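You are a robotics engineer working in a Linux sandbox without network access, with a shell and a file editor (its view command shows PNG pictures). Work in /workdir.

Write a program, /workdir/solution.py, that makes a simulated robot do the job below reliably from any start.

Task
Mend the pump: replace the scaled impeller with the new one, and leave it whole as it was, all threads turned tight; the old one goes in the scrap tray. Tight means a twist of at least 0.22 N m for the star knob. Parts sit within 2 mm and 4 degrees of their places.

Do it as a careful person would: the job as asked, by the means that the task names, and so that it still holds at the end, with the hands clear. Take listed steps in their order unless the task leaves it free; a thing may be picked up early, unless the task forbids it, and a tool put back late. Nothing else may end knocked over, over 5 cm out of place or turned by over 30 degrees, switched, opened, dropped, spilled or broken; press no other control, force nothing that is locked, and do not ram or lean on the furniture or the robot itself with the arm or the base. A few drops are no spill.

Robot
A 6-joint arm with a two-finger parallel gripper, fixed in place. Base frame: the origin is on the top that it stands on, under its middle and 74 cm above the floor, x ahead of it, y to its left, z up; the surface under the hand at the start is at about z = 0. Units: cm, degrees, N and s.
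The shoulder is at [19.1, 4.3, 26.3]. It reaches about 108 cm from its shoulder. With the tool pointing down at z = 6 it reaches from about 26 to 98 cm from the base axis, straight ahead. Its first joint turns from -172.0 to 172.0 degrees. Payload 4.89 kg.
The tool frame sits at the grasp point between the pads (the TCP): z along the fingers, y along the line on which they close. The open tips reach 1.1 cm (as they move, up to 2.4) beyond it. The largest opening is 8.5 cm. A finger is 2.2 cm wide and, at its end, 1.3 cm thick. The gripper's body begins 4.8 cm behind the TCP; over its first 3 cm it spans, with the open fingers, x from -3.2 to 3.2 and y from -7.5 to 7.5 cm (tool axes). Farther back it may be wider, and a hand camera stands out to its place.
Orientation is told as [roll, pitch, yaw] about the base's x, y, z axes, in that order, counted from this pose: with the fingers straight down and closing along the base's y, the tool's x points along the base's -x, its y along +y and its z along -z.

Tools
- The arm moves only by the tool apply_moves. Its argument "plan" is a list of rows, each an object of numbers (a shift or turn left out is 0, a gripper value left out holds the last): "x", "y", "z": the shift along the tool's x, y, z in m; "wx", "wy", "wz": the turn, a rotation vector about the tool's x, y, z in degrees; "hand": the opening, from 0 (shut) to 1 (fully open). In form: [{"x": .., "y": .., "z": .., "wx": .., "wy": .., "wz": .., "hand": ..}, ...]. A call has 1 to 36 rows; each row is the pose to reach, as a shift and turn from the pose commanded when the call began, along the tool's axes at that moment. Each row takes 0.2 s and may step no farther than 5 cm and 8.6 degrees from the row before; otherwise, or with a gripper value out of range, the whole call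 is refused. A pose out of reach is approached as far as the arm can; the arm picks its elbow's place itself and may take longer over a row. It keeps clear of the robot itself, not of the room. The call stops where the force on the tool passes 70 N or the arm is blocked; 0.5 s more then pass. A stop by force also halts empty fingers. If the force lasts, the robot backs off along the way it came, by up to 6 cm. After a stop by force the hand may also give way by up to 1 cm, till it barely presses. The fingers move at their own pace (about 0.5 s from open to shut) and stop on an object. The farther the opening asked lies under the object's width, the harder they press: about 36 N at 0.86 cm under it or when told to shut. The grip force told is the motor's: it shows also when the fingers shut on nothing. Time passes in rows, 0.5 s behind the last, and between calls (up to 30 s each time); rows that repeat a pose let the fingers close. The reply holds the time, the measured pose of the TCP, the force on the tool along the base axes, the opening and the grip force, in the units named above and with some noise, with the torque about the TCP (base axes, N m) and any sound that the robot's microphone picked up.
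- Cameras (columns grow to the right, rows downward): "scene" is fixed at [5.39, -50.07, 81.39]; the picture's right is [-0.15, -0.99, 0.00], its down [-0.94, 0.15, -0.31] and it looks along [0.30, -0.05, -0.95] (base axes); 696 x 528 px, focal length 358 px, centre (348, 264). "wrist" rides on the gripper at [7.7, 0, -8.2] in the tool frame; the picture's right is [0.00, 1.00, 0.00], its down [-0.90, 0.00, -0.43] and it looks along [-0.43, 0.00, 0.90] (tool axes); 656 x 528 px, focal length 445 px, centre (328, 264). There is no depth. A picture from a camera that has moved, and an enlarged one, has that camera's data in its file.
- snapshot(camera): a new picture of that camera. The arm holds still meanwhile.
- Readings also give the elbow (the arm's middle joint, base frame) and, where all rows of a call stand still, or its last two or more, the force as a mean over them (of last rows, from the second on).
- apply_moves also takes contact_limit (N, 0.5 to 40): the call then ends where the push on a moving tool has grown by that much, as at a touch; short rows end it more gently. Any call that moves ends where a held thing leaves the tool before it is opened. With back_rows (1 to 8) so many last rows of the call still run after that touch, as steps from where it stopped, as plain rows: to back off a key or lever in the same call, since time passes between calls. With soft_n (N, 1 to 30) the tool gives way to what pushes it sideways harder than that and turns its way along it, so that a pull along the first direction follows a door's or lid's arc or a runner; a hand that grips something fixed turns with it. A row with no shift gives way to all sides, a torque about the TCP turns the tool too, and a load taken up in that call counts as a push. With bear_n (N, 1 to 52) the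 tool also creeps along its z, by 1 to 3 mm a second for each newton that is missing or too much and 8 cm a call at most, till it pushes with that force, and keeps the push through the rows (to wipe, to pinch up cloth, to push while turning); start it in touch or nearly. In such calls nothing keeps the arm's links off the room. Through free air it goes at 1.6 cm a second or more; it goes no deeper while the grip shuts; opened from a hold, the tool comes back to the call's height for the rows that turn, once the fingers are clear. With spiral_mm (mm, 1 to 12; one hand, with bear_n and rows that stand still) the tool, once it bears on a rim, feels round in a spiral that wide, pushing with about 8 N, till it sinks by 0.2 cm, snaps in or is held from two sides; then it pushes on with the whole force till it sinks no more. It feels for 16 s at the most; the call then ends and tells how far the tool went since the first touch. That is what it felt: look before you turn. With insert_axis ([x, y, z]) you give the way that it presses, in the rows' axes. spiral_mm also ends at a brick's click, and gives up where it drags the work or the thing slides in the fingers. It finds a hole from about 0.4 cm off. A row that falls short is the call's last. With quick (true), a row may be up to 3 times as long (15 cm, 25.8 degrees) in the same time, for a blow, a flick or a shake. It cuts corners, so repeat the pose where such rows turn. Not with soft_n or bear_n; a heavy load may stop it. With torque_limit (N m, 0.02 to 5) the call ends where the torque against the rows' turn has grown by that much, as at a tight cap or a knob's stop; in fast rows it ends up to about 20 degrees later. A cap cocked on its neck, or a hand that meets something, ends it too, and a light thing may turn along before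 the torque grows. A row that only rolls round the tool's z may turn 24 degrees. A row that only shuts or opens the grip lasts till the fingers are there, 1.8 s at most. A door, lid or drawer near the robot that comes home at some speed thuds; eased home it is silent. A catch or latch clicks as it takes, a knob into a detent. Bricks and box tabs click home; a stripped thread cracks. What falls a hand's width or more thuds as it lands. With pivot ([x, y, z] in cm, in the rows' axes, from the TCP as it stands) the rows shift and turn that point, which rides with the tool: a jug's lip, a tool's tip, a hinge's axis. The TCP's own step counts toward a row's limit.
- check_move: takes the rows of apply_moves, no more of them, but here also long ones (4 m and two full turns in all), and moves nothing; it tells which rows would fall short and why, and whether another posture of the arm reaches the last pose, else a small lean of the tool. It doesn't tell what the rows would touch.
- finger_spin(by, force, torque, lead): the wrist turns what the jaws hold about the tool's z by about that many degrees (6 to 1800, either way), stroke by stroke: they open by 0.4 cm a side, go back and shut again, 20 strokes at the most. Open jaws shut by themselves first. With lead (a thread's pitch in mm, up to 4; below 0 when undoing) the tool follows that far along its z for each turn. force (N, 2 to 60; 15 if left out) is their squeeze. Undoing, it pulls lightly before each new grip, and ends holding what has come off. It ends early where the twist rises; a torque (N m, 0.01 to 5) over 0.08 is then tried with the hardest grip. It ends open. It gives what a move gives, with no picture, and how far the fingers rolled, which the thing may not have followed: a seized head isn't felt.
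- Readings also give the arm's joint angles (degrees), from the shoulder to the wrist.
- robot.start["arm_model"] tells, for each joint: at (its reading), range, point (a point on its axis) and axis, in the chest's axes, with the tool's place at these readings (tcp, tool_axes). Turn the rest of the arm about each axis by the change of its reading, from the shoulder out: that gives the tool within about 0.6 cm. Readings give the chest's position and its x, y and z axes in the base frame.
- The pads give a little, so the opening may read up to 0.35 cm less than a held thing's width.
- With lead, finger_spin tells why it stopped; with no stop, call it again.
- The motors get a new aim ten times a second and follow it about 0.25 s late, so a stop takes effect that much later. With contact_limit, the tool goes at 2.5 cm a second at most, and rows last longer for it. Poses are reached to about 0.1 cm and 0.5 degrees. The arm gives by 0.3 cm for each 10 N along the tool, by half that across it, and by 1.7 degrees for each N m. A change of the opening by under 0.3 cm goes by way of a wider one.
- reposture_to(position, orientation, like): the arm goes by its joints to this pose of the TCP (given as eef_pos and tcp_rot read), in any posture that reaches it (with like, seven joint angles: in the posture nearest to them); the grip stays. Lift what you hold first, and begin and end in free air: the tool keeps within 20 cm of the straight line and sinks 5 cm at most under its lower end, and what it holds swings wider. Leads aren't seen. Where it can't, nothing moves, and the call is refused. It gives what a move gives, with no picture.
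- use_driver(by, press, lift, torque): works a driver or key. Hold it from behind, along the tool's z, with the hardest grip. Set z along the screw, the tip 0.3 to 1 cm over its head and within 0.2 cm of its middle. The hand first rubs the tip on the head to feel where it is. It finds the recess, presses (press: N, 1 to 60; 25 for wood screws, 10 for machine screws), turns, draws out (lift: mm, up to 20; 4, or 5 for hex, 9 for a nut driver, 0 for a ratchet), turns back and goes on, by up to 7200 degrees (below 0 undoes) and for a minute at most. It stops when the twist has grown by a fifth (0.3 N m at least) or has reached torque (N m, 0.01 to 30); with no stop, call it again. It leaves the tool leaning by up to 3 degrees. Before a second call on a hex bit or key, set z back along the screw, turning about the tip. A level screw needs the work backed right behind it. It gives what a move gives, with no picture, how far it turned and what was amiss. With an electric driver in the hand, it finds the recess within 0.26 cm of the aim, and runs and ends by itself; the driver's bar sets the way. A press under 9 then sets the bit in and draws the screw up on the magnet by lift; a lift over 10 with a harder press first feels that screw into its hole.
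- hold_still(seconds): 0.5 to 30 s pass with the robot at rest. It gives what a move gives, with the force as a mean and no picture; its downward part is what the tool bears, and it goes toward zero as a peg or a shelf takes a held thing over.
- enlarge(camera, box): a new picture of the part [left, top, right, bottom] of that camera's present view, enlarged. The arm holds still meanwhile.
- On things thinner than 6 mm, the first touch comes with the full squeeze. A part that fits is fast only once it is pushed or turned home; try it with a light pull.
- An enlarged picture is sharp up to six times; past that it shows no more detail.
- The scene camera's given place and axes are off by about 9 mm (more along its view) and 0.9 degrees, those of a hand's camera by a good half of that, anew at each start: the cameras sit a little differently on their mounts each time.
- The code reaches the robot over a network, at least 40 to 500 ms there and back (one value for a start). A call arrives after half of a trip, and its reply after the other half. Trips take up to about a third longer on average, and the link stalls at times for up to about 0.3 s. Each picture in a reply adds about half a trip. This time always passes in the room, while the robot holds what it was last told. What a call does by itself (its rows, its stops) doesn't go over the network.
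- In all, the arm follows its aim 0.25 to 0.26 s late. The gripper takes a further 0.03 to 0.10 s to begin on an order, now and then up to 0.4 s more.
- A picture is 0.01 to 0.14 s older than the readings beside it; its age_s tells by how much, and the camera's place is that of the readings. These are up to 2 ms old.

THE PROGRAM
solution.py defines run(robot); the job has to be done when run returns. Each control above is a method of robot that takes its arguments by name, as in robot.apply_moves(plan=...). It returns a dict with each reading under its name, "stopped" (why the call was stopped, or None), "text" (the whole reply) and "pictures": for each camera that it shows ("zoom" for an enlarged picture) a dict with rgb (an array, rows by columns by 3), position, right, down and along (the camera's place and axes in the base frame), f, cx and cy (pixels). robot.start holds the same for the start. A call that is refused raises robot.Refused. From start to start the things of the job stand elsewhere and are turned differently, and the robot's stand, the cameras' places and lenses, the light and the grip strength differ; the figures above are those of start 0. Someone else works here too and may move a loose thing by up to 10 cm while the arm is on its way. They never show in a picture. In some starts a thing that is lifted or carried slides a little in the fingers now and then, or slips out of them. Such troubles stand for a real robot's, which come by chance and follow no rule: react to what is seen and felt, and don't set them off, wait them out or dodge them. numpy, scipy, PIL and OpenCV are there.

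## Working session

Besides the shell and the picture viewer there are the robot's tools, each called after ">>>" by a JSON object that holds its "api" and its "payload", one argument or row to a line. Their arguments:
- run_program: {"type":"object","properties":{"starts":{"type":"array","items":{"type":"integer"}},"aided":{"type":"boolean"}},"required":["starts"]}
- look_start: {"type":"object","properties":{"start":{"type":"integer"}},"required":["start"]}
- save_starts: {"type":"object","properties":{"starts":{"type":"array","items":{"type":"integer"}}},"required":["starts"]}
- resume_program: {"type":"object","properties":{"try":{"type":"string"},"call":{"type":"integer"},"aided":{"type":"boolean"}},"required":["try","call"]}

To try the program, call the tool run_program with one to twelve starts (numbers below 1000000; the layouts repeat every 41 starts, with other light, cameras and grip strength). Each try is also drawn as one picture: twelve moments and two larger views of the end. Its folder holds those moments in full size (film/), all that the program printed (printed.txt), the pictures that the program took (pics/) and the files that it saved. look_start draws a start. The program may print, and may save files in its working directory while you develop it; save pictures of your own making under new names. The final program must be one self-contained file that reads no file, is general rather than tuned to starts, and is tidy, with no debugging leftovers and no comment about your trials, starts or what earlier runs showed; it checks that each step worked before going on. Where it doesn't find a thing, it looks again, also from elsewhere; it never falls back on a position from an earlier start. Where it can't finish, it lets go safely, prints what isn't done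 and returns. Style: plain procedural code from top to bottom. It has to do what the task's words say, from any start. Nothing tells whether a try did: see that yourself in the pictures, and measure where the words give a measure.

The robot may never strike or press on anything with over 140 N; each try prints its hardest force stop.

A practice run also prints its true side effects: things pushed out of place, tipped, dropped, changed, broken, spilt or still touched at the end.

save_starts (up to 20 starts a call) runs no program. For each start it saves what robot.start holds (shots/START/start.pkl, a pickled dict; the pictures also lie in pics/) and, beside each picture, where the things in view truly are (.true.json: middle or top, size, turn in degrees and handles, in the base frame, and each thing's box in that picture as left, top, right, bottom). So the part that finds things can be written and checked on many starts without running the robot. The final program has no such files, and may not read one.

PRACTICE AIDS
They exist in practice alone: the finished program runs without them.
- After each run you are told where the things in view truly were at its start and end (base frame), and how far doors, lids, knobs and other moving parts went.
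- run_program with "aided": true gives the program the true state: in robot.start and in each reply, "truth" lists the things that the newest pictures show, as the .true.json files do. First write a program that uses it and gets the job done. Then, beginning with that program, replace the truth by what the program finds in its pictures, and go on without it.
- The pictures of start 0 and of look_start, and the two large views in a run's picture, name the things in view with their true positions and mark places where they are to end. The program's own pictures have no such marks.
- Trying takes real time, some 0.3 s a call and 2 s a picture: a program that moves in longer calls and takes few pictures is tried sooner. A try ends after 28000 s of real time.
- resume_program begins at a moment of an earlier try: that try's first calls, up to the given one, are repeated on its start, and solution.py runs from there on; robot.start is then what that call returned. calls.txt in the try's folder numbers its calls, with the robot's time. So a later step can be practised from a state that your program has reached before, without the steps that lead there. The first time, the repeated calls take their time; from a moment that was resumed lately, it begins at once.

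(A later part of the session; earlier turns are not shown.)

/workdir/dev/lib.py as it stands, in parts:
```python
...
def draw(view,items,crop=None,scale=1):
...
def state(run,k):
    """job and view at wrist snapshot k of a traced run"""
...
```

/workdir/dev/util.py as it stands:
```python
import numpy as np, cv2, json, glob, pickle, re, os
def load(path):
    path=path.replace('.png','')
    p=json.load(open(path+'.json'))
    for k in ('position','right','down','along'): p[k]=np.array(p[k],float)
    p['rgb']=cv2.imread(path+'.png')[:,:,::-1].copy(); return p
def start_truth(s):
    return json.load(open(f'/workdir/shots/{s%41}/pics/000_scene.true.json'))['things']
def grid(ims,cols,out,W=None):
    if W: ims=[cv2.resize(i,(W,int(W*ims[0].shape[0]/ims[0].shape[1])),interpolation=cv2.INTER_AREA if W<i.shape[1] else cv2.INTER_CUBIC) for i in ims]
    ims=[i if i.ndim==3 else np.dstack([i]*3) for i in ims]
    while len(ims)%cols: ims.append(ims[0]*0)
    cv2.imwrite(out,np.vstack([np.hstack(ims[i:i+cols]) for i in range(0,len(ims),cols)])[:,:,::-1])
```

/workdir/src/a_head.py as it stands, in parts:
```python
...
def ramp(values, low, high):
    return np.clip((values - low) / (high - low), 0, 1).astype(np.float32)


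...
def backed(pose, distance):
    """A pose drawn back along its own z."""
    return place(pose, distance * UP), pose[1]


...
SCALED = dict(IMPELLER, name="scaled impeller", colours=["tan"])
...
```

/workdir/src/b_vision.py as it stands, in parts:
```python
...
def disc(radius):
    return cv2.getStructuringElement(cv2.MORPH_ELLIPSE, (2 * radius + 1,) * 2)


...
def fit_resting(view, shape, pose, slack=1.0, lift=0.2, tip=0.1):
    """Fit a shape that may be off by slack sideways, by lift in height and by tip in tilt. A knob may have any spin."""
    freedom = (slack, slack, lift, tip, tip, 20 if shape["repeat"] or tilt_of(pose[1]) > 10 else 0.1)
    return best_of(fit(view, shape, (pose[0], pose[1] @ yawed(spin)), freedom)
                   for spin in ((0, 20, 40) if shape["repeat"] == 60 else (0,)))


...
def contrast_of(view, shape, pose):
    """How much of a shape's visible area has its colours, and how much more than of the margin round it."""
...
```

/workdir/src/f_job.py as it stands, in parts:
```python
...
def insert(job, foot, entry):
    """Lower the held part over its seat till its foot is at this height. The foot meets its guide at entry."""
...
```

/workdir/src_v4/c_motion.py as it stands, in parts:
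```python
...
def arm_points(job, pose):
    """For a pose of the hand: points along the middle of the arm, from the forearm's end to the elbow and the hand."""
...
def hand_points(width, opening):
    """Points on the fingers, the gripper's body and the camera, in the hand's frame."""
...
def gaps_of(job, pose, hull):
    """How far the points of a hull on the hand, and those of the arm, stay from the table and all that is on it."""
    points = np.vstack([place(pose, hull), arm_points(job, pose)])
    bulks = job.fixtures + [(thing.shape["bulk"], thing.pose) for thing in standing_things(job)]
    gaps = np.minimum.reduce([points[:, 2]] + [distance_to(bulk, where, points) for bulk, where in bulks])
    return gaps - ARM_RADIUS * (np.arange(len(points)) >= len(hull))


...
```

```bash
cd /workdir; grep "#252" runs/029_start0/log.txt | cut -c1-600; tail -3 runs/029_start0/calls.txt | cut -c1-700; ls runs/029_start0/film; cat > /tmp/t.py <<'E'
import sys; sys.path.insert(0,'/workdir/dev')
from lib import *
n=len(glob.glob('/workdir/runs/029_start0/st/*.pkl'))
job,view=state('029_start0',n)
pose=(np.array([16.6,-77.9,3.49]),Rotation.from_euler('xyz',[0,55.1,0],degrees=True).as_matrix())
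hull=hand_points(3.1,4.8)
print([(t.shape['name'],t.pose[0].round(1),t.lost) for t in job.things], job.fixtures[-1][1])
for d in (0,3,6,10):
    g=gaps_of(job,backed(pose,d),hull); print(d,g[:len(hull)].min().round(1),g[len(hull):].round(1))
print(arm_points(job,backed(pose,7)).round(0))
E
python /tmp/t.py; dev/L 029_start16 ">take scaled" 400 165 | grep -v "sightings\|<spot scaled impeller 5" | awk '/choose_grasp/{c++} c>=2' | grep -v "^#[0-9]* [0-9]*  t" | head -50
```

```text
        #252 apply 3  t959 [18.75, -78.04, 5.19] [1.0, 55.2, -0.5] F [-0.5, 0.2, -0.1] Tz -0.01 w 4.8 j7 -65.3 stops so far: 1, the hardest at 70 N | stopped in row 3: the force on the tool passed its limit at 70 N (the readings are from after the stop); the c
250 956.8 s apply_moves
251 957.8 s apply_moves
252 959.0 s apply_moves
00_0s.png
01_16s.png
02_29s.png
03_126s.png
04_245s.png
05_325s.png
06_457s.png
07_511s.png
08_607s.png
09_716s.png
10_809s.png
11_959s.png
[('star knob', array([ 24.5, -81.9,  -0.1]), False), ('star knob', array([ 16.4, -40. ,  -0.1]), False), ('cover', array([ 11.5, -53.7,  -0. ]), False), ('scaled impeller', array([ 29.7, -43.7,   0.6]), False), ('new impeller', array([ 14. , -82.5,   5.2]), np.False_), ('scrap tray', array([ 29.7, -43.7,  -0.1]), False)] (array([ -0.54, -58.95,   0.  ]), array([[ 0.05, -1.  ,  0.  ],
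       [ 1.  ,  0.05,  0.  ],
       [ 0.  ,  0.  ,  1.  ]]))
0 0.2 [ 3.7  5.3  7.5 10.5 14.3 18.4 21.5 21.7 19.5  6.1  2.9  0.5  1.6  1.6  0.6  2.3]
3 0.6 [ 4.3  6.6  8.9 11.5 14.7 18.2 22.2 22.9 20.2  6.6  3.4  2.4  4.2  4.2  3.5  4.9]
6 1.7 [ 5.1  7.8 10.1 12.  14.7 18.1 22.  24.  20.9  7.   4.6  4.7  6.4  6.4  5.8  7.1]
10 0.6 [ 7.1  9.  11.4 12.5 14.7 17.7 21.3 25.  21.9  8.1  7.1  8.1  9.4  9.4  8.8  9.7]
[[ 27. -73.  25.]
 [ 26. -68.  27.]
 [ 24. -64.  29.]
 [ 23. -59.  31.]
 [ 22. -55.  33.]
 [ 20. -50.  35.]
 [ 19. -46.  36.]
 [ 18. -41.  38.]
 [ 16. -37.  40.]
 [ 23. -74.  25.]
 [ 29. -72.  25.]
 [ 34. -71.  25.]
 [ 40. -69.  25.]
 [ 40. -69.  25.]
 [ 41. -73.  23.]
 [ 42. -78.  21.]]
<choose_grasp scaled impeller -> G(22.82 -49.65 5.75 y-39.9 t30.9@96) w3.0 s115 
#171 11 {'cl': 5} t848 [22.24 -44.51 14.25] [-22.7 -21.7 -35.4] F [0.9 0.7 0.6] Tz -0.01 w 5.24 j7 -47.0 
<spot scaled impeller 14 -> 0.00 q0.00 pose=(23.89 -50.77 5.59 y157.4 t134.0@158)
>find scaled impeller
<find scaled impeller -> None q0.00 pose=(23.84 -50.57 5.62 y159.9 t133.3@160)
<choose_grasp scaled impeller -> G(23.41 -49.42 5.60 y-62.3 t44.0@53) w3.0 s130 
#214 16 {'cl': 5} t998 [27.66 -43.93 12.79] [-41.1 -16.7 -56.0] F [0.8 -0.9 -0.4] Tz 0.01 w 5.23 j7 -6.8 
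<spot scaled impeller 14 -> 0.65 q0.00 pose=(23.87 -51.03 5.28 y159.4 t130.4@159)
#216 13 {'cl': 5} t1006 [25.26 -47.81 8.19] [-42.6 -14.5 -56.1] F [0.3 -0.5 0.3] Tz 0.01 w 5.23 j7 -12.3 
<refit scaled impeller -> False q0.00 pose=(23.87 -51.03 5.28 y159.4 t130.4@159)
>find scaled impeller
<find scaled impeller -> None q0.00 pose=(23.81 -50.51 5.75 y160.3 t133.5@159)
<choose_grasp scaled impeller -> G(22.37 -49.97 6.05 y-20.6 t18.5@159) w3.0 s115 
#224 5 {'cl': 5} t1035 [19.42 -48.8 15.63] [0.1 -18.2 -20.6] F [0.6 -0.5 0.1] Tz -0.01 w 5.23 j7 -77.7 
<spot scaled impeller 14 -> 0.00 q0.50 pose=(23.81 -50.51 5.75 y160.3 t133.5@159)
>find scaled impeller
<find scaled impeller -> None q0.00 pose=(23.83 -50.53 5.70 y160.7 t133.6@160)
<choose_grasp scaled impeller -> G(22.72 -49.44 5.87 y-37.7 t30.7@97) w3.0 s115 
#265 11 {'cl': 5} t1189 [21.99 -44.33 14.4] [-22.5 -21.1 -33.6] F [0.1 -0.2 -0.3] Tz 0.01 w 5.25 j7 -49.5 
<spot scaled impeller 14 -> 0.00 q0.45 pose=(23.83 -50.53 5.70 y160.7 t133.6@160)
>find scaled impeller
<find scaled impeller -> None q0.00 pose=(23.78 -50.49 5.86 y159.8 t133.6@159)
<choose_grasp scaled impeller -> G(22.35 -49.94 6.15 y-21.1 t18.6@159) w3.0 s115 
#300 5 {'cl': 5} t1315 [19.42 -48.72 15.55] [0.0 -18.4 -21.2] F [-0.7 0.5 0.3] Tz 0.01 w 5.25 j7 -77.2 
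<spot scaled impeller 14 -> 0.55 q0.55 pose=(23.76 -50.66 5.56 y158.8 t133.9@158)
#302 13 {'cl': 5} t1323 [21.26 -49.6 9.67] [0.0 -19.0 -21.6] F [-0.6 0.0 0.1] Tz 0.02 w 5.25 j7 -74.4 
<refit scaled impeller -> False q0.00 pose=(23.76 -50.66 5.56 y158.8 t133.9@158)
>find scaled impeller
<find scaled impeller -> None q0.00 pose=(23.83 -50.60 5.58 y161.0 t134.0@160)
<choose_grasp scaled impeller -> G(23.39 -49.46 5.55 y-62.0 t43.8@54) w3.0 s130 
#355 16 {'cl': 5} t1502 [27.46 -44.02 12.72] [-40.7 -17.8 -55.6] F [0.4 0.2 -0.5] Tz 0.02 w 5.21 j7 -7.8 
<spot scaled impeller 14 -> 0.61 q0.00 pose=(23.85 -51.06 5.26 y159.6 t130.7@159)
#357 13 {'cl': 5} t1508 [25.25 -47.82 8.14] [-43.1 -14.7 -56.5] F [0.0 0.5 -0.7] Tz 0.02 w 5.21 j7 -11.5 
<refit scaled impeller -> False q0.00 pose=(23.85 -51.06 5.26 y159.6 t130.7@159)
!take RuntimeError('the scaled impeller could not be picked up')
!put_aside RuntimeError('the scaled impeller could not be picked up')
>put_aside scaled impeller
>find scaled impeller
<find scaled impeller -> None q0.00 pose=(23.83 -50.56 5.61 y160.5 t133.5@160)
>take scaled impeller
```

View /workdir/runs/029_start0/film.png

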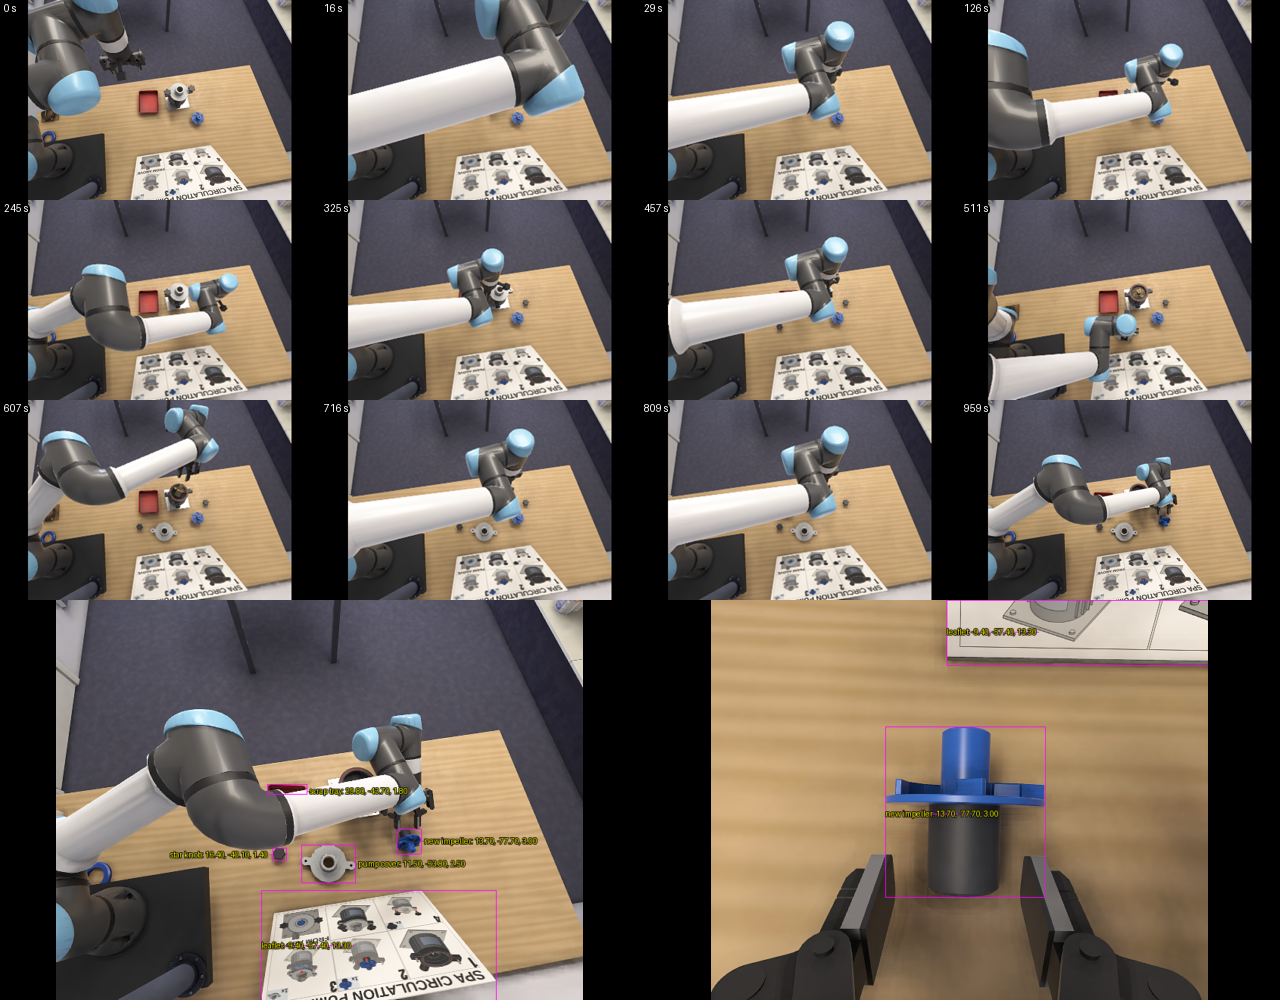

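```bash
cd /workdir; cat > /tmp/t.py <<'E'
import os; os.environ['OMP_NUM_THREADS']='1'
import sys; sys.path.insert(0,'/workdir/dev')
import lib
from lib import *
import re,time
d='029_start16'; L=open(f'/workdir/runs/{d}/log.txt').read().split('\n'); k=None; ks=[]
for l in L[200:]:
    g=re.search(r'snaps wrist w(\d+)',l)
    if g: k=int(g[1])
    if re.search(r'<(spot scaled impeller 14|refit scaled)',l): ks.append(k)
def tanmap(rgb,size):
    logs = np.log(cv2.GaussianBlur(rgb.astype(np.float32), (0, 0), 0.8) + 6)
    warm, yellow, light = logs[..., 0] - logs[..., 1], logs[..., 1] - logs[..., 2], logs[..., 1]
    wood = (warm > 0.04) & (warm < 0.34) & (yellow > 0.22) & (yellow < 0.48) & (light > 4.3)
    if wood.mean() > 0.02:
        warm = warm - np.median(warm[wood]) + 0.17
        yellow = yellow - np.median(yellow[wood]) + 0.30
    edges = ramp(cv2.morphologyEx(light, cv2.MORPH_GRADIENT, disc(1)), 0.07, 0.17)
    return ramp(warm, 0.4, 0.3) * ramp(yellow, 0.12, 0.22) * cv2.morphologyEx(edges, cv2.MORPH_CLOSE, np.ones((size,size)))
ims=[]
for k in ks[:8]:
    job,view=state(d,k); q,po=fit_resting(view,SCALED,job.old.pose,0.7,0.1,4); c0=contrast_of(view,SCALED,po); t0=view['tan']
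    size=int(view['f']*3.0/max(view['origin'][2]-4,8))|1; view['tan']=tanmap(view['picture']['rgb'],size)
    print(k,view['origin'][2].round(),size,round(q,2),np.round(c0,2),np.round(contrast_of(view,SCALED,po),2))
    ims+= [draw(view,[(SCALED,po)]),(np.dstack([t0,view['tan'],0*t0])*255).astype(np.uint8)]
grid(ims[:8],4,'/tmp/m.png',W=480)
E
python /tmp/t.py
```

```text
64 18.0 93 0.41 [0.35 0.14] [0.81 0.5 ]
83 16.0 107 0.62 [0.38 0.15] [0.88 0.4 ]
84 12.0 167 0.43 [0.26 0.07] [0.86 0.41]
87 21.0 81 0.5 [0.43 0.15] [0.82 0.55]
105 18.0 93 0.46 [0.36 0.15] [0.79 0.46]
120 21.0 81 0.51 [0.43 0.16] [0.82 0.55]
121 15.0 127 0.45 [0.3  0.05] [0.79 0.32]
145 16.0 109 0.59 [0.37 0.13] [0.87 0.4 ]
```

View /tmp/m.png

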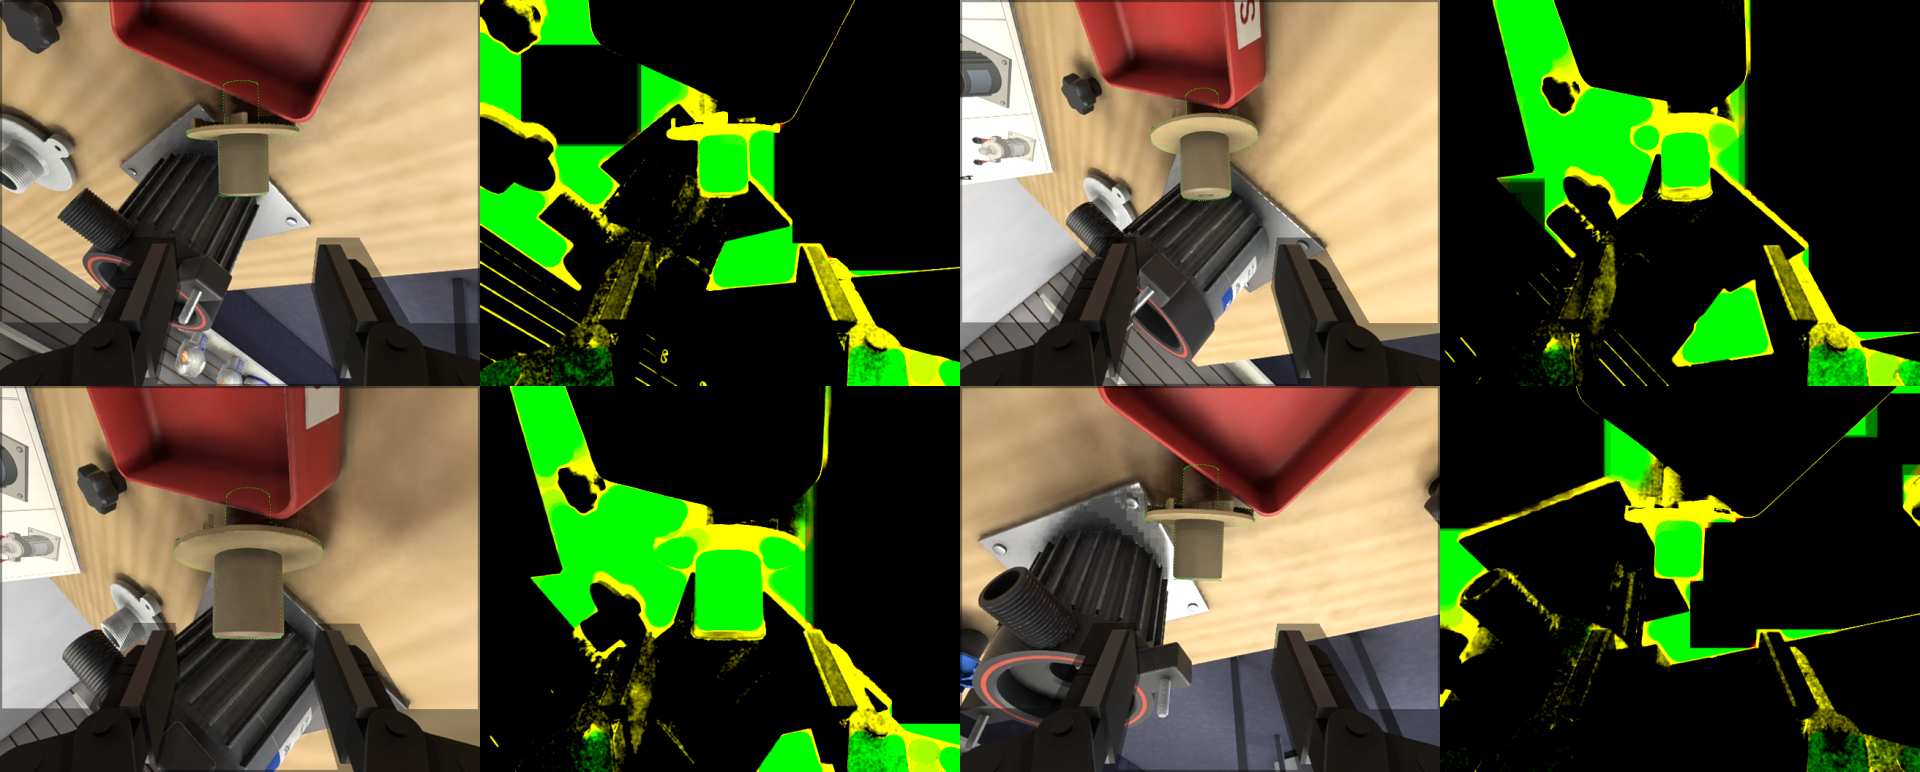

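```bash
cd /workdir; ls; wc -l src/*.py; cat src/a_head.py src/b_vision.py
```

```text
dev
keep
pics
runs
shots
solution.py
src
src_v1
src_v2
src_v3
src_v4
start0
  206 src/a_head.py
  332 src/b_vision.py
  204 src/c_motion.py
  277 src/d_finding.py
  178 src/e_handling.py
  245 src/f_job.py
 1442 total
"""Mend the spa pump: take it apart, swap the impeller, and build it up again.

Lengths are in cm and angles in degrees. A pose is a pair (position, rotation matrix).
The hand's frame lies at the TCP and is level with the base frame when the fingers point down:
they close along its y, and the camera stands out towards its -x.
"""
from contextlib import suppress
from types import SimpleNamespace

import cv2
import numpy as np
from scipy.ndimage import distance_transform_edt
from scipy.optimize import least_squares
from scipy.spatial.transform import Rotation

UP = np.array([0.0, 0.0, 1.0])
LEVEL = np.eye(3)


# ---------------------------------------------------------------- geometry

def turn(vector):
    return Rotation.from_rotvec(vector, degrees=True).as_matrix()


def turn_of(rotation):
    return Rotation.from_matrix(rotation).as_rotvec(degrees=True)


def yawed(angle):
    return turn([0, 0, angle])


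def yaw_of(rotation):
    """How far a frame is turned about the vertical, apart from its lean."""
    return np.degrees(np.arctan2(rotation[1, 0] - rotation[0, 1], rotation[0, 0] + rotation[1, 1]))


def tilt_of(rotation):
    return np.degrees(np.arccos(np.clip(rotation[2, 2], -1, 1)))


def angle_between(first, second):
    return np.linalg.norm(turn_of(first.T @ second))


def unit(vector):
    return vector / max(np.linalg.norm(vector), 1e-9)


def wrap(angle, period=360):
    return (angle + period / 2) % period - period / 2


def ramp(values, low, high):
    return np.clip((values - low) / (high - low), 0, 1).astype(np.float32)


def at_height(point, z):
    return np.array([point[0], point[1], z], float)


def apart(a, b):
    """Level distance between points."""
    return np.linalg.norm(np.asarray(a)[..., :2] - np.asarray(b)[..., :2], axis=-1)


def place(pose, points):
    return np.asarray(points, float) @ pose[1].T + pose[0]


def compose(first, second):
    return place(first, second[0]), first[1] @ second[1]


def inverse(pose):
    return -pose[0] @ pose[1], pose[1].T


def raised(pose, height):
    return pose[0] + height * UP, pose[1]


def backed(pose, distance):
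    """A pose drawn back along its own z."""
    return place(pose, distance * UP), pose[1]


def box_corners(xs, ys, zs):
    return np.array([[x, y, z] for x in xs for y in ys for z in zs], float)


# ---------------------------------------------------------------- the things

def rim(z, radius, x=0.0, lobes=0.0, count=72):
    angle = np.arange(count) * 2 * np.pi / count
    radius = radius * (1 + lobes * np.cos(6 * angle))
    return np.c_[x + radius * np.sin(angle), radius * np.cos(angle), np.full(count, z)]


def drum(low, high, radius, x=0.0, lobes=0.0):
    return [rim(low, radius, x, lobes), rim(high, radius, x, lobes)]


def oblong(z, length, width):
    ring = rim(z, 1.0)
    ring[:, :2] *= [length / 2, width / 2] / np.linalg.norm(ring[:, :2], 40, axis=1, keepdims=True)
    return ring


# Each shape stands on z = 0.
#   contrast: by how much its colours stand out from their surroundings at the least;
#   solids: pairs of rims that make up its outline; lines: rims that show on its top or its foot;
#   bulk: upright cylinders (x, y, radius, low, high) that it fills; repeat: the turn after which it looks the same;
#   rests: the tilts at which it can lie; hold: the height of the TCP when it is taken straight from above;
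#   grips: where else it can be taken (height, how far that lies beyond the TCP, width, slants against its axis).
KNOB = dict(
    name="star knob", colours=["dark"], contrast=0.7, height=2.7, radius=1.9, repeat=60, width=3.5, hold=2.8,
    solids=np.array([drum(0, 1.55, 0.93), drum(1.55, 2.45, 1.73, lobes=0.09),
                     [rim(2.45, 1.73, lobes=0.09), rim(2.7, 1.54, lobes=0.09)]]),
    lines=[rim(2.7, 1.54, lobes=0.09), rim(0, 0.9, count=36)],
    bulk=[(0, 0, 0.95, 0, 1.55), (0, 0, 1.8, 1.55, 2.7)], rests=(0, 56, 90, 180),
    grips=[(2.1, 1.4, 3.6, (-30, -15, 15, 30, 45, 60, 75, 90, 105)), (-0.1, 1.4, 1.85, (135, 145, 180))])
COVER = dict(
    name="cover", colours=["grey"], contrast=0.4, height=5.0, radius=7.8, repeat=180, width=4.45, hold=4.6,
    solids=np.array([drum(0, 0.7, 4.0), drum(0.7, 1.3, 5.3), drum(1.3, 4.85, 2.25)]
                    + [drum(0.7, 1.4, radius, side * x) for side in (-1, 1) for radius, x in ((0.9, 5.5), (1.2, 6.6))]),
    lines=[rim(5.0, 1.6), rim(5.0, 2.1), rim(0, 3.58, count=144), rim(0.7, 1.58)]
    + [rim(z, 0.38, x, count=24) for z in (0.7, 1.4) for x in (-6.6, 6.6)],
    bulk=[(0, 0, 4.0, 0, 0.7), (0, 0, 5.3, 0.7, 1.3), (0, 0, 2.25, 1.3, 5)]
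    + [(x, 0, 1.3, 0.7, 1.4) for x in (-6.6, 6.6)], rests=(0, 10, 20, 35, 65, 132, 180),
    grips=[(3.9, 1.4, 4.45, (-80, -60, -45, -30, -15, 15, 30, 45, 60, 80)),
           (-0.78, 0.47, 8.0, (-128, -115, 115, 128)), (0.7, 1.4, 8.0, (180,))])
IMPELLER = dict(
    name="new impeller", colours=["blue", "dark"], contrast=0.4, height=7.0, radius=3.5, repeat=0, width=2.2, hold=7.4,
    solids=np.array([drum(0, 3.8, 1.5), drum(3.85, 4.0, 3.47), drum(4.0, 6.9, 1.1)]),
    lines=[rim(7.0, 1.02), rim(7.0, 0.39, count=24), rim(0, 1.45)],
    bulk=[(0, 0, 1.5, 0, 3.8), (0, 0, 3.5, 3.8, 4.7), (0, 0, 1.1, 4.7, 7)], rests=(0, 62, 130),
    grips=[(6.5, 1.4, 2.2, (-30, -15, 15, 30, 45, 60, 75)), (1.5, 1.4, 3.0, (85, 100, 115, 130, 145, 160, 180))])
SCALED = dict(IMPELLER, name="scaled impeller", colours=["tan"])
TRAY = dict(
    name="scrap tray", colours=["red"], contrast=0.4, height=3.5, radius=8.5, repeat=180,
    solids=np.array([[oblong(0, 12.8, 10.8), oblong(0.5, 13.8, 11.8)],
                     [oblong(0.5, 13.8, 11.8), oblong(3.3, 13.8, 11.8)]]),
    lines=[], bulk=[(x, y, 0.4, 0, 3.5) for x, y, _ in oblong(0, 13.4, 11.4)[::2]], rests=(0,))
BARE_COVER = dict(COVER, solids=COVER["solids"][1:3], lines=COVER["lines"][:2])
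TRAY_FLOOR, TRAY_INSIDE = 0.4, (6.7, 5.7)

# The leaflet leans back on its stand, with the wall behind it. Its frame lies in the middle of its lower edge.
LEAFLET_WIDTH = 42
LEAFLET_BULK = [(x, y, 1.5, 0, min(26.5, 2 * y)) for x in np.arange(-21, 22, 3.0) for y in np.arange(1.5, 19, 2.5)]
WALL_BULK = [(0, 534, 500, 0, 200)]

# The robot's own stand, and the pole of the scene camera on it.
STAND_BULK = [(1.5, -5.5, 21, 0, 10), (-9, -17, 4, 0, 200)]

# The pump: the height of each part's foot when it is in place, its studs, and the bulk of its body.
IMPELLER_SEAT, COVER_SEAT, KNOB_SEAT = 5.9, 10.6, 12.0
STUD_X, STUD_TOP, PUMP_FLOOR, PUMP_DECK, PUMP_TOP, PUMP_RADIUS = 6.6, 13.0, 9.5, 11.3, 15.6, 9.5
THREAD_START, PITCH, TIGHT = 12.6, 1.0, 0.35
OUTLET_BULK = [(2 * side, y * side, 1.4, 8.8, 11) for side in (-1, 1) for y in (5.3, 6.3, 7.3)]
PUMP_BULK = ([(0, 0, 5.3, 0, PUMP_FLOOR)] + [(x, y, 0.6, PUMP_FLOOR, PUMP_DECK) for x, y, _ in rim(0, 4.7, count=24)]
             + [(x, 0, 1.6, PUMP_FLOOR, PUMP_DECK) for x in (-STUD_X, STUD_X)]
             + [(x, 0, 0.3, PUMP_DECK, STUD_TOP) for x in (-STUD_X, STUD_X)])

# The hand: the tool's axes and the camera in the hand's frame, and how far it may lean.
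TOOL_AXES = np.diag([-1.0, 1.0, -1.0])
CAMERA_AT = np.array([-7.7, 0.0, 8.3])
CAMERA_AXES = np.array([[0, 1, 0], [0.9026, 0, 0.4305], [0.4305, 0, -0.9026]])
WIDEST, MOST_LEAN, APPROACH = 8.5, 55, 10

# The arm: its reach from the shoulder to the forearm's end, and the room that its links need.
# The wrist: its steps from there sideways, ahead and down to the TCP, and how far it may turn.
ARM_LENGTH, ARM_RADIUS = 81.0, 7.0
WRIST_OFFSET, WRIST_LENGTH, HAND_LENGTH, WRIST_RANGE = 13.3, 10.0, 24.2, 160

# The share of an outline that has to lie on edges for a thing to count as seen, as seen well, and beyond doubt.
PUMP_MATCH, PART_MATCH, GOOD_MATCH, SURE_MATCH = 0.45, 0.5, 0.63, 0.75


def tip_reach(opening):
    """How far the finger tips reach beyond the TCP at this opening."""
    return np.sqrt(5.7 ** 2 - (opening / 2 - 0.63) ** 2) - 3.3


def middle(shape, pose):
    return place(pose, shape["height"] / 2 * UP)


def lowest(shape, pose):
    return place(pose, shape["solids"])[..., 2].min()


def resting(shape, rotation, point):
    """The pose in which a shape, so turned, has its middle over a point and its lowest part at that point's height."""
    pose = (np.zeros(3), rotation)
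    return point - at_height(middle(shape, pose), lowest(shape, pose)), rotation


def distance_to(bulk, pose, points):
    """How far each point lies outside a bulk; below 0 inside it."""
    x, y, radius, low, high = np.array(bulk).T
    local = place(inverse(pose), points)[..., None]
    beside = np.hypot(local[..., 0, :] - x, local[..., 1, :] - y) - radius
    beyond = np.maximum(low - local[..., 2, :], local[..., 2, :] - high)
    return np.where(np.minimum(beside, beyond) > 0, np.hypot(beside, beyond), np.maximum(beside, beyond)).min(-1)


# ---------------------------------------------------------------- pictures

def disc(radius):
    return cv2.getStructuringElement(cv2.MORPH_ELLIPSE, (2 * radius + 1,) * 2)


def colour_maps(rgb):
    """How much each pixel looks like each material. The wooden top serves as the colour reference.

    Scale has the colour of the wood, and is told from it by its many edges."""
    logs = np.log(cv2.GaussianBlur(rgb.astype(np.float32), (0, 0), 0.8) + 6)
    warm, yellow, light = logs[..., 0] - logs[..., 1], logs[..., 1] - logs[..., 2], logs[..., 1]
    wood = (warm > 0.04) & (warm < 0.34) & (yellow > 0.22) & (yellow < 0.48) & (light > 4.3)
    if wood.mean() > 0.02:
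        warm = warm - np.median(warm[wood]) + 0.17
        yellow = yellow - np.median(yellow[wood]) + 0.30
    light = light - (np.median(light[wood]) if wood.mean() > 0.02 else 5.0)
    neutral = ramp(warm + yellow, 0.36, 0.22) * ramp(warm + yellow, -0.3, -0.15)
    woody = ramp(abs(warm - 0.18), 0.14, 0.09) * ramp(yellow, 0.15, 0.22)
    black = ramp(light, -1.1, -1.5) * ramp(warm, 0.5, 0.3) * ramp(warm + yellow, -0.5, -0.3)
    edges = ramp(cv2.morphologyEx(light, cv2.MORPH_GRADIENT, disc(1)), 0.07, 0.17)
    return dict(wood=woody * ramp(light, -1.0, -0.7),
                tan=ramp(warm, 0.4, 0.3) * ramp(yellow, 0.12, 0.22) * cv2.morphologyEx(edges, cv2.MORPH_CLOSE, disc(15)),
                grey=neutral * ramp(light, -0.65, -0.3),
                dark=np.maximum(neutral * ramp(light, -0.03, -0.28), black),
                blue=ramp(warm + yellow, -0.25, -0.45) * ramp(warm, -0.03, -0.1),
                red=ramp(warm, 0.42, 0.6))


def camera_of(picture, mount):
    """The camera's place and axes, corrected by a shift and a turn in its own frame."""
    u, _, v = np.linalg.svd(np.array([picture["right"], picture["down"], picture["along"]], float))
    axes = u @ v
    return dict(origin=np.asarray(picture["position"], float) + mount[:3] @ axes, axes=turn(mount[3:]) @ axes,
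                f=picture["f"], centre=np.array([picture["cx"], picture["cy"]]) - 0.5)


def project(camera, points):
    local = (points - camera["origin"]) @ camera["axes"].T
    return camera["centre"] + camera["f"] * local[..., :2] / np.maximum(local[..., 2:], 0.5)


def hide(view, points):
    """Leave out of a view what lies behind these points."""
    pixels = np.clip(project(view, points.reshape(-1, 3)), -4000, 4000)
    cv2.fillConvexPoly(view["clear"], cv2.convexHull(pixels.round().astype(np.int32)), 0)


def view_of(picture, mount=np.zeros(6), opening=None):
    """A picture made ready for measuring. With an opening it is the hand's, and the fingers are left out."""
    rgb = np.asarray(picture["rgb"])
    view = dict(camera_of(picture, mount), **colour_maps(rgb), picture=picture,
                smooth=cv2.GaussianBlur(rgb.astype(np.float32), (0, 0), 0.6), clear=np.zeros(rgb.shape[:2], np.float32))
    view["clear"][3:-3, 3:-3] = 1
    if opening is not None:
        given = camera_of(picture, np.zeros(6))
        rotation = given["axes"].T @ CAMERA_AXES
        view["hand"] = (given["origin"] - rotation @ CAMERA_AT, rotation)
        tip, inner = -tip_reach(opening), opening / 2
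        for side in (-1, 1):
            finger = box_corners((-1.15, 1.15), side * np.array([inner - 0.08, inner + 1.4]), (tip - 0.1, tip + 5.0))
            link = box_corners((-1.5, 1.5), side * np.array([inner + 0.2, inner + 3.9]), (tip + 4.1, 4.5))
            hide(view, place(view["hand"], finger))
            hide(view, place(view["hand"], link))
    return view


def sample(image, pixels):
    """Values of an image at (column, row) positions; 0 outside of it."""
    flat = np.asarray(pixels, np.float32).reshape(len(pixels), -1, 2)
    values = cv2.remap(image, flat[..., 0], flat[..., 1], cv2.INTER_LINEAR, borderMode=cv2.BORDER_CONSTANT)
    return values.reshape(pixels.shape[:-1] + image.shape[2:])


def silhouette(flat_solids, size):
    """The area that solids cover, given their rims in pixels."""
    mask = np.zeros(size, np.uint8)
    for low, high in np.round(np.clip(flat_solids, -4000, 4000) * 16).astype(np.int32):
        for cap in (low, high):
            cv2.fillPoly(mask, [cap], 1, shift=4)
        for quad in np.stack([low, np.roll(low, 3, 0), np.roll(high, 3, 0), high], 1)[::3]:
            cv2.fillConvexPoly(mask, quad, 1, shift=4)
    return mask.astype(np.float32)


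# ---------------------------------------------------------------- fine fit on edges

def outline(view, shape, pose):
    """Points of the shape (in its own frame) that show as edges, with their normals in the picture."""
    mask = silhouette(project(view, place(pose, shape["solids"])), view["clear"].shape)
    eye = place(inverse(pose), view["origin"])
    points, tangents = [], []
    for low, high in shape["solids"]:
        along = np.roll(low, -1, 0) - np.roll(low, 1, 0)
        facing = (np.cross(high - low, along) * (eye - low)).sum(1) > 0
        for ring, cap_facing in ((low, eye[2] < low[0, 2]), (high, eye[2] > high[0, 2])):
            points.append(ring[facing != cap_facing])
            tangents.append(along[facing != cap_facing])
        for i in np.flatnonzero(facing != np.roll(facing, 1)):
            shares = np.linspace(0, 1, int((high[0, 2] - low[0, 2]) / 0.2) + 2)[1:-1, None]
            points.append(low[i] + shares * (high[i] - low[i]))
            tangents.append(np.tile(high[i] - low[i], (len(shares), 1)))
    contour = sum(map(len, points))
    for ring in shape["lines"]:
        if (eye[2] - ring[0, 2]) * (1 if ring[0, 2] > 1 else -1) > 0.3 * np.linalg.norm(eye - ring.mean(0)):
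            points.append(ring)
            tangents.append(np.roll(ring, -1, 0) - np.roll(ring, 1, 0))
    points, tangents = np.vstack(points), np.vstack(tangents)
    pixels = project(view, place(pose, points))
    along = project(view, place(pose, points + 0.01 * tangents)) - pixels
    normals = np.c_[-along[:, 1], along[:, 0]] / np.maximum(np.linalg.norm(along, axis=1, keepdims=True), 1e-9)
    covered = np.minimum(sample(mask, pixels + 2 * normals), sample(mask, pixels - 2 * normals)) > 0.5
    keep = (~covered | (np.arange(len(points)) >= contour)) & (sample(view["clear"], pixels) > 0.9)
    return points[keep], normals[keep]


def edges_near(view, pixels, normals, reach):
    """The best edge within reach pixels along each normal, and whether there is one."""
    steps = np.arange(-reach - 1.0, reach + 1.1, 0.5)
    across = pixels[:, None] + steps[:, None] * normals[:, None]
    along = np.c_[normals[:, 1], -normals[:, 0]][:, None]
    profile = sum(sample(view["smooth"], across + k * along) for k in (-1, 0, 1)) / 3
    slope = np.linalg.norm(profile[:, 2:] - profile[:, :-2], axis=2) / np.sqrt(profile[:, 1:-1].mean(2) + 20)
    before, here, after = slope[:, :-2], slope[:, 1:-1], slope[:, 2:]
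    strength = (here >= before) * (here > after) * here * (sample(view["clear"], across[:, 2:-2]) > 0.9)
    best = (np.sqrt(strength) * np.exp(-0.5 * (steps[2:-2] / reach) ** 2)).argmax(1)
    a, b, c, found = (values[np.arange(len(pixels)), best] for values in (before, here, after, strength))
    offset = steps[2:-2][best] + np.clip(0.25 * (a - c) / np.minimum(a - 2 * b + c, -1e-6), -0.5, 0.5)
    return pixels + offset[:, None] * normals, found > 0.35


def nudged(pose, shape, change):
    """A pose after a shift and a turn about the shape's upper middle."""
    pivot = place(pose, [0, 0, 0.7 * shape["height"]])
    rotation = turn(change[3:])
    return pivot + change[:3] + rotation @ (pose[0] - pivot), rotation @ pose[1]


def fit(view, shape, pose, freedom, reaches=(10, 7, 5, 3, 2, 2)):
    """Refine a pose on the picture's edges; freedom tells how far it may be off along and about each base axis.

    Gives the share of the outline that lies on edges, and the pose."""
    change, stiffness, quality = np.zeros(6), np.asarray(freedom, float) ** -2, 0.0
    for reach in reaches:
        points, normals = outline(view, shape, nudged(pose, shape, change))
        if len(points) < 25:
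            return 0.0, pose

        def pixels(values):
            return project(view, place(nudged(pose, shape, values), points))

        targets, found = edges_near(view, pixels(change), normals, reach)
        here = pixels(change)
        slopes = np.array([((pixels(change + step) - here) * normals).sum(1) for step in 0.01 * np.eye(6)]).T / 0.01
        for scale in (reach / 2, reach / 3, reach / 4):
            misses = ((targets - pixels(change)) * normals).sum(1)
            weighted = slopes.T * found / (1 + (misses / scale) ** 2) / (2 + reach)
            change += np.linalg.solve(weighted @ slopes + np.diag(stiffness), weighted @ misses - stiffness * change)
        quality = np.mean(found & (abs(((targets - pixels(change)) * normals).sum(1)) < 1.0))
    return quality, nudged(pose, shape, change)


def best_of(results):
    """The best of several (quality, pose)."""
    return max(results, key=lambda result: result[0], default=(0.0, None))


def fit_resting(view, shape, pose, slack=1.0, lift=0.2, tip=0.1):
    """Fit a shape that may be off by slack sideways, by lift in height and by tip in tilt. A knob may have any spin."""
    freedom = (slack, slack, lift, tip, tip, 20 if shape["repeat"] or tilt_of(pose[1]) > 10 else 0.1)
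    return best_of(fit(view, shape, (pose[0], pose[1] @ yawed(spin)), freedom)
                   for spin in ((0, 20, 40) if shape["repeat"] == 60 else (0,)))


def all_colours(view, shape):
    """How much each pixel looks like the shape; its first colour counts double."""
    return (view[shape["colours"][0]] + np.maximum.reduce([view[colour] for colour in shape["colours"]])) / 2


def margin_of(mask, width):
    return cv2.dilate(mask, disc(width)) - mask


def contrast_of(view, shape, pose):
    """How much of a shape's visible area has its colours, and how much more than of the margin round it."""
    area = silhouette(project(view, place(pose, shape["solids"])), view["clear"].shape)
    margin = margin_of(area, int(min(20, 0.4 * view["f"] / np.linalg.norm(pose[0] - view["origin"]))) + 1)
    inside, around = ((all_colours(view, shape) * mask * view["clear"]).sum() / max((mask * view["clear"]).sum(), 1)
                      for mask in (area, margin))
    return inside, inside - around


# ---------------------------------------------------------------- coarse search on a level grid

def level_grid(centre, radius, cell):
    steps = np.arange(-round(radius / cell), round(radius / cell) + 1) * cell
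    x, y = np.meshgrid(centre[0] + steps, centre[1] + steps)
    return np.dstack([x, y, np.zeros_like(x)])


def plan_of(view, colour, grid, z):
    """A colour map laid flat on the level z, where the picture shows that level at all, and z."""
    pixels = project(view, grid + z * UP)
    seen = sample(view["clear"], pixels)
    return sample(colour, pixels) * seen, seen, z


def match(view, plan, solids, centre, cell):
    """For each cell of a plan: how well solids, shifted there from the centre, fill that colour and stand out."""
    rays = solids - view["origin"]
    flat = (view["origin"] + rays * (plan[2] - view["origin"][2]) / rays[..., 2:] - centre)[..., :2] / cell
    band = int(np.clip(round(0.8 / cell), 1, 4))
    half = int(min(np.abs(flat).max(), 20 / cell)) + band + 2
    inside = silhouette(flat + half, (2 * half + 1, 2 * half + 1))
    means = []
    for kernel in (inside, margin_of(inside, band)):
        colour, seen = (cv2.filter2D(layer, -1, kernel / max(kernel.sum(), 1), borderType=cv2.BORDER_CONSTANT)
                        for layer in plan[:2])
        means.append(colour / np.maximum(seen, 0.7))
    return means[0] - 0.7 * means[1]


def peaks(scores, rotations, grid, z, count, spacing):
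    """The best (score, pose) that lie well apart, from one map of scores for each rotation."""
    score, found = scores.max(0), []
    for _ in range(count):
        row, column = np.unravel_index(score.argmax(), score.shape)
        pose = (at_height(grid[row, column], z), rotations[scores[:, row, column].argmax()])
        found.append((score[row, column], pose))
        score[apart(grid, grid[row, column]) < spacing] = -9
    return found


def search_pump(view, centre, radius, cell, count=1):
    """Likely poses of the cover on the whole pump: grey between two dark knobs, with wood around."""
    grid = level_grid(centre, radius + 14, cell)
    grey, dark = plan_of(view, view["grey"], grid, 12.5), plan_of(view, view["dark"], grid, 14.2)
    wood, seen = (cv2.blur(layer, (round(24 / cell),) * 2) for layer in plan_of(view, view["wood"], grid, 6.0)[:2])
    rotations, scores = [yawed(yaw) for yaw in range(0, 180, 6)], []
    for rotation in rotations:
        pose = (at_height(centre, COVER_SEAT), rotation)
        cover = match(view, grey, place(pose, COVER["solids"]), pose[0], cell)
        knobs = [match(view, dark, place(pose, [drum(2.9, 4.1, 1.7, x)]), pose[0], cell) for x in (-STUD_X, STUD_X)]
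        scores.append(np.minimum.reduce([cover + 0.1] + knobs) + (cover + sum(knobs)) / 3)
    scores = np.array(scores) * ramp(wood / np.maximum(seen, 0.3), 0.1, 0.35) * (apart(grid, centre) <= radius)
    return peaks(scores, rotations, grid, COVER_SEAT, count, 10)


def search_leaflet(views, grid):
    """The (score, pose) of the leaflet's lower edge: paper behind it, and wood before it and at both its ends."""
    contrast, seen = np.sum([plan_of(view, view["grey"] - view["wood"], grid, 0)[:2] for view in views], axis=0)
    rotations, scores = [yawed(yaw) for yaw in range(0, 360, 3)], []
    for rotation in rotations:
        along, behind, _ = np.moveaxis(level_grid((0, 0), LEAFLET_WIDTH / 2 + 5, 1.0) @ rotation, 2, 0)
        sheet = (abs(along) < LEAFLET_WIDTH / 2) & (abs(behind - 1.5) < 1.5)
        border = (abs(along) < LEAFLET_WIDTH / 2 + 4) & (abs(behind) < 3) & ~sheet
        scores.append(cv2.filter2D(contrast / np.maximum(seen, 1), -1, sheet / sheet.sum() - border / border.sum()))
    return peaks(np.array(scores) / 2, rotations, grid, 0, 1, 1)[0]


def showing(shape, point):
    """What stands out of a shape that rests at this point. In the pump, an impeller's dark foot does not."""
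    if shape["repeat"] or point[2] < IMPELLER_SEAT:
        return shape
    return dict(shape, solids=shape["solids"][1:], colours=shape["colours"][:1])


def search_turns(view, shape, rotations, centre, radius, cell):
    """A grid round the centre, and for each rotation the scores of the shape when it rests there at that height."""
    grid, shown = level_grid(centre, radius + 1.5 * shape["radius"], cell), showing(shape, centre)
    plan = plan_of(view, all_colours(view, shown), grid, centre[2] + 0.55 * shape["height"])
    scores = [match(view, plan, place(resting(shape, rotation, centre), shown["solids"]), centre, cell)
              for rotation in rotations]
    return grid, np.array(scores) * (apart(grid, centre) <= radius)


def rotations_of(shape, tilts):
    """The turns that look different when a shape rests at these tilts."""
    rotations = []
    for tilt in tilts:
        yaws = range(0, 360, 15) if 0 < tilt < 180 else range(0, 180, 6) if shape["repeat"] == 180 else [0]
        spins = range(0, max(shape["repeat"], 1), 30) if shape is KNOB or 0 < tilt < 180 else [0]
        rotations += [yawed(yaw) @ turn([0, tilt, 0]) @ yawed(spin) for yaw in yaws for spin in spins]
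    return rotations


def search_patches(view, shape, tilts, centre, radius):
    """Points at the centre's height over which a patch of the shape's colour and size shows, the best first."""
    rotations, cell = rotations_of(shape, tilts), max(0.2, shape["radius"] / 20, radius / 120)
    rotations = rotations[::1 + len(rotations) // 16]
    grid, scores = search_turns(view, shape, rotations, centre, radius, cell)
    found = peaks(scores, rotations, grid, centre[2], 12, shape["radius"])
    return [point for score, (point, _) in found if score > 0.25]


def search_postures(view, shape, tilts, patch, thorough):
    """The poses at these tilts that fill a patch best, each with its axis pointing another way."""
    rotations, radius, poses = rotations_of(shape, tilts), min(3, 0.5 * shape["radius"]), []
    grid, scores = search_turns(view, shape, rotations, patch, radius, shape["radius"] / 22)
    count, spacing = (40, 0.992) if thorough else (5, 0.9)
    for index in np.argsort(-scores.max((1, 2))):
        score, (point, rotation) = peaks(scores[[index]], [rotations[index]], grid, patch[2], 1, 1)[0]
        if score < 0.25 or len(poses) == count:
            break
        if all(rotation[:, 2] @ pose[1][:, 2] < spacing for pose in poses):
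            poses.append(resting(shape, rotation, point))
    return poses


def fit_patch(view, shape, tilts, patch, lift):
    """The (quality, pose) of each way in which the shape may make this patch, within about lift of its height."""
    found, thorough = [], shape is not KNOB and len(tilts) > 1
    for guess in search_postures(view, shape, tilts, patch, thorough):
        tip = 15 * lift if lift > 0.5 or 10 < tilt_of(guess[1]) < 170 else 0.1
        quality, pose = fit_resting(view, shape, guess, 1, lift, tip)
        if thorough:
            quality, pose = fit_resting(view, shape, pose, 1, lift, tip)
        if abs(lowest(shape, pose) - patch[2]) < 3.5 * lift:
            contrast = contrast_of(view, showing(shape, patch), pose)[1]
            found.append((quality - max(0, shape["contrast"] - contrast), pose))
    return found


def pump_marks(view, pose):
    """The quality and the top's middle of the cover and of each knob, near a pose of the whole pump."""
    fits = [fit(view, BARE_COVER, pose, (1, 1, 0.7, 0.1, 0.1, 0.1))]
    fits += [fit_resting(view, KNOB, (place((fits[0][1][0], pose[1]), [x, 0, KNOB_SEAT - COVER_SEAT]), LEVEL), 1, 0.3)
             for x in (-STUD_X, STUD_X)]
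    return ([quality for quality, _ in fits],
            np.array([place(found, shape["height"] * UP) for (_, found), shape in zip(fits, (COVER, KNOB, KNOB))]))
```

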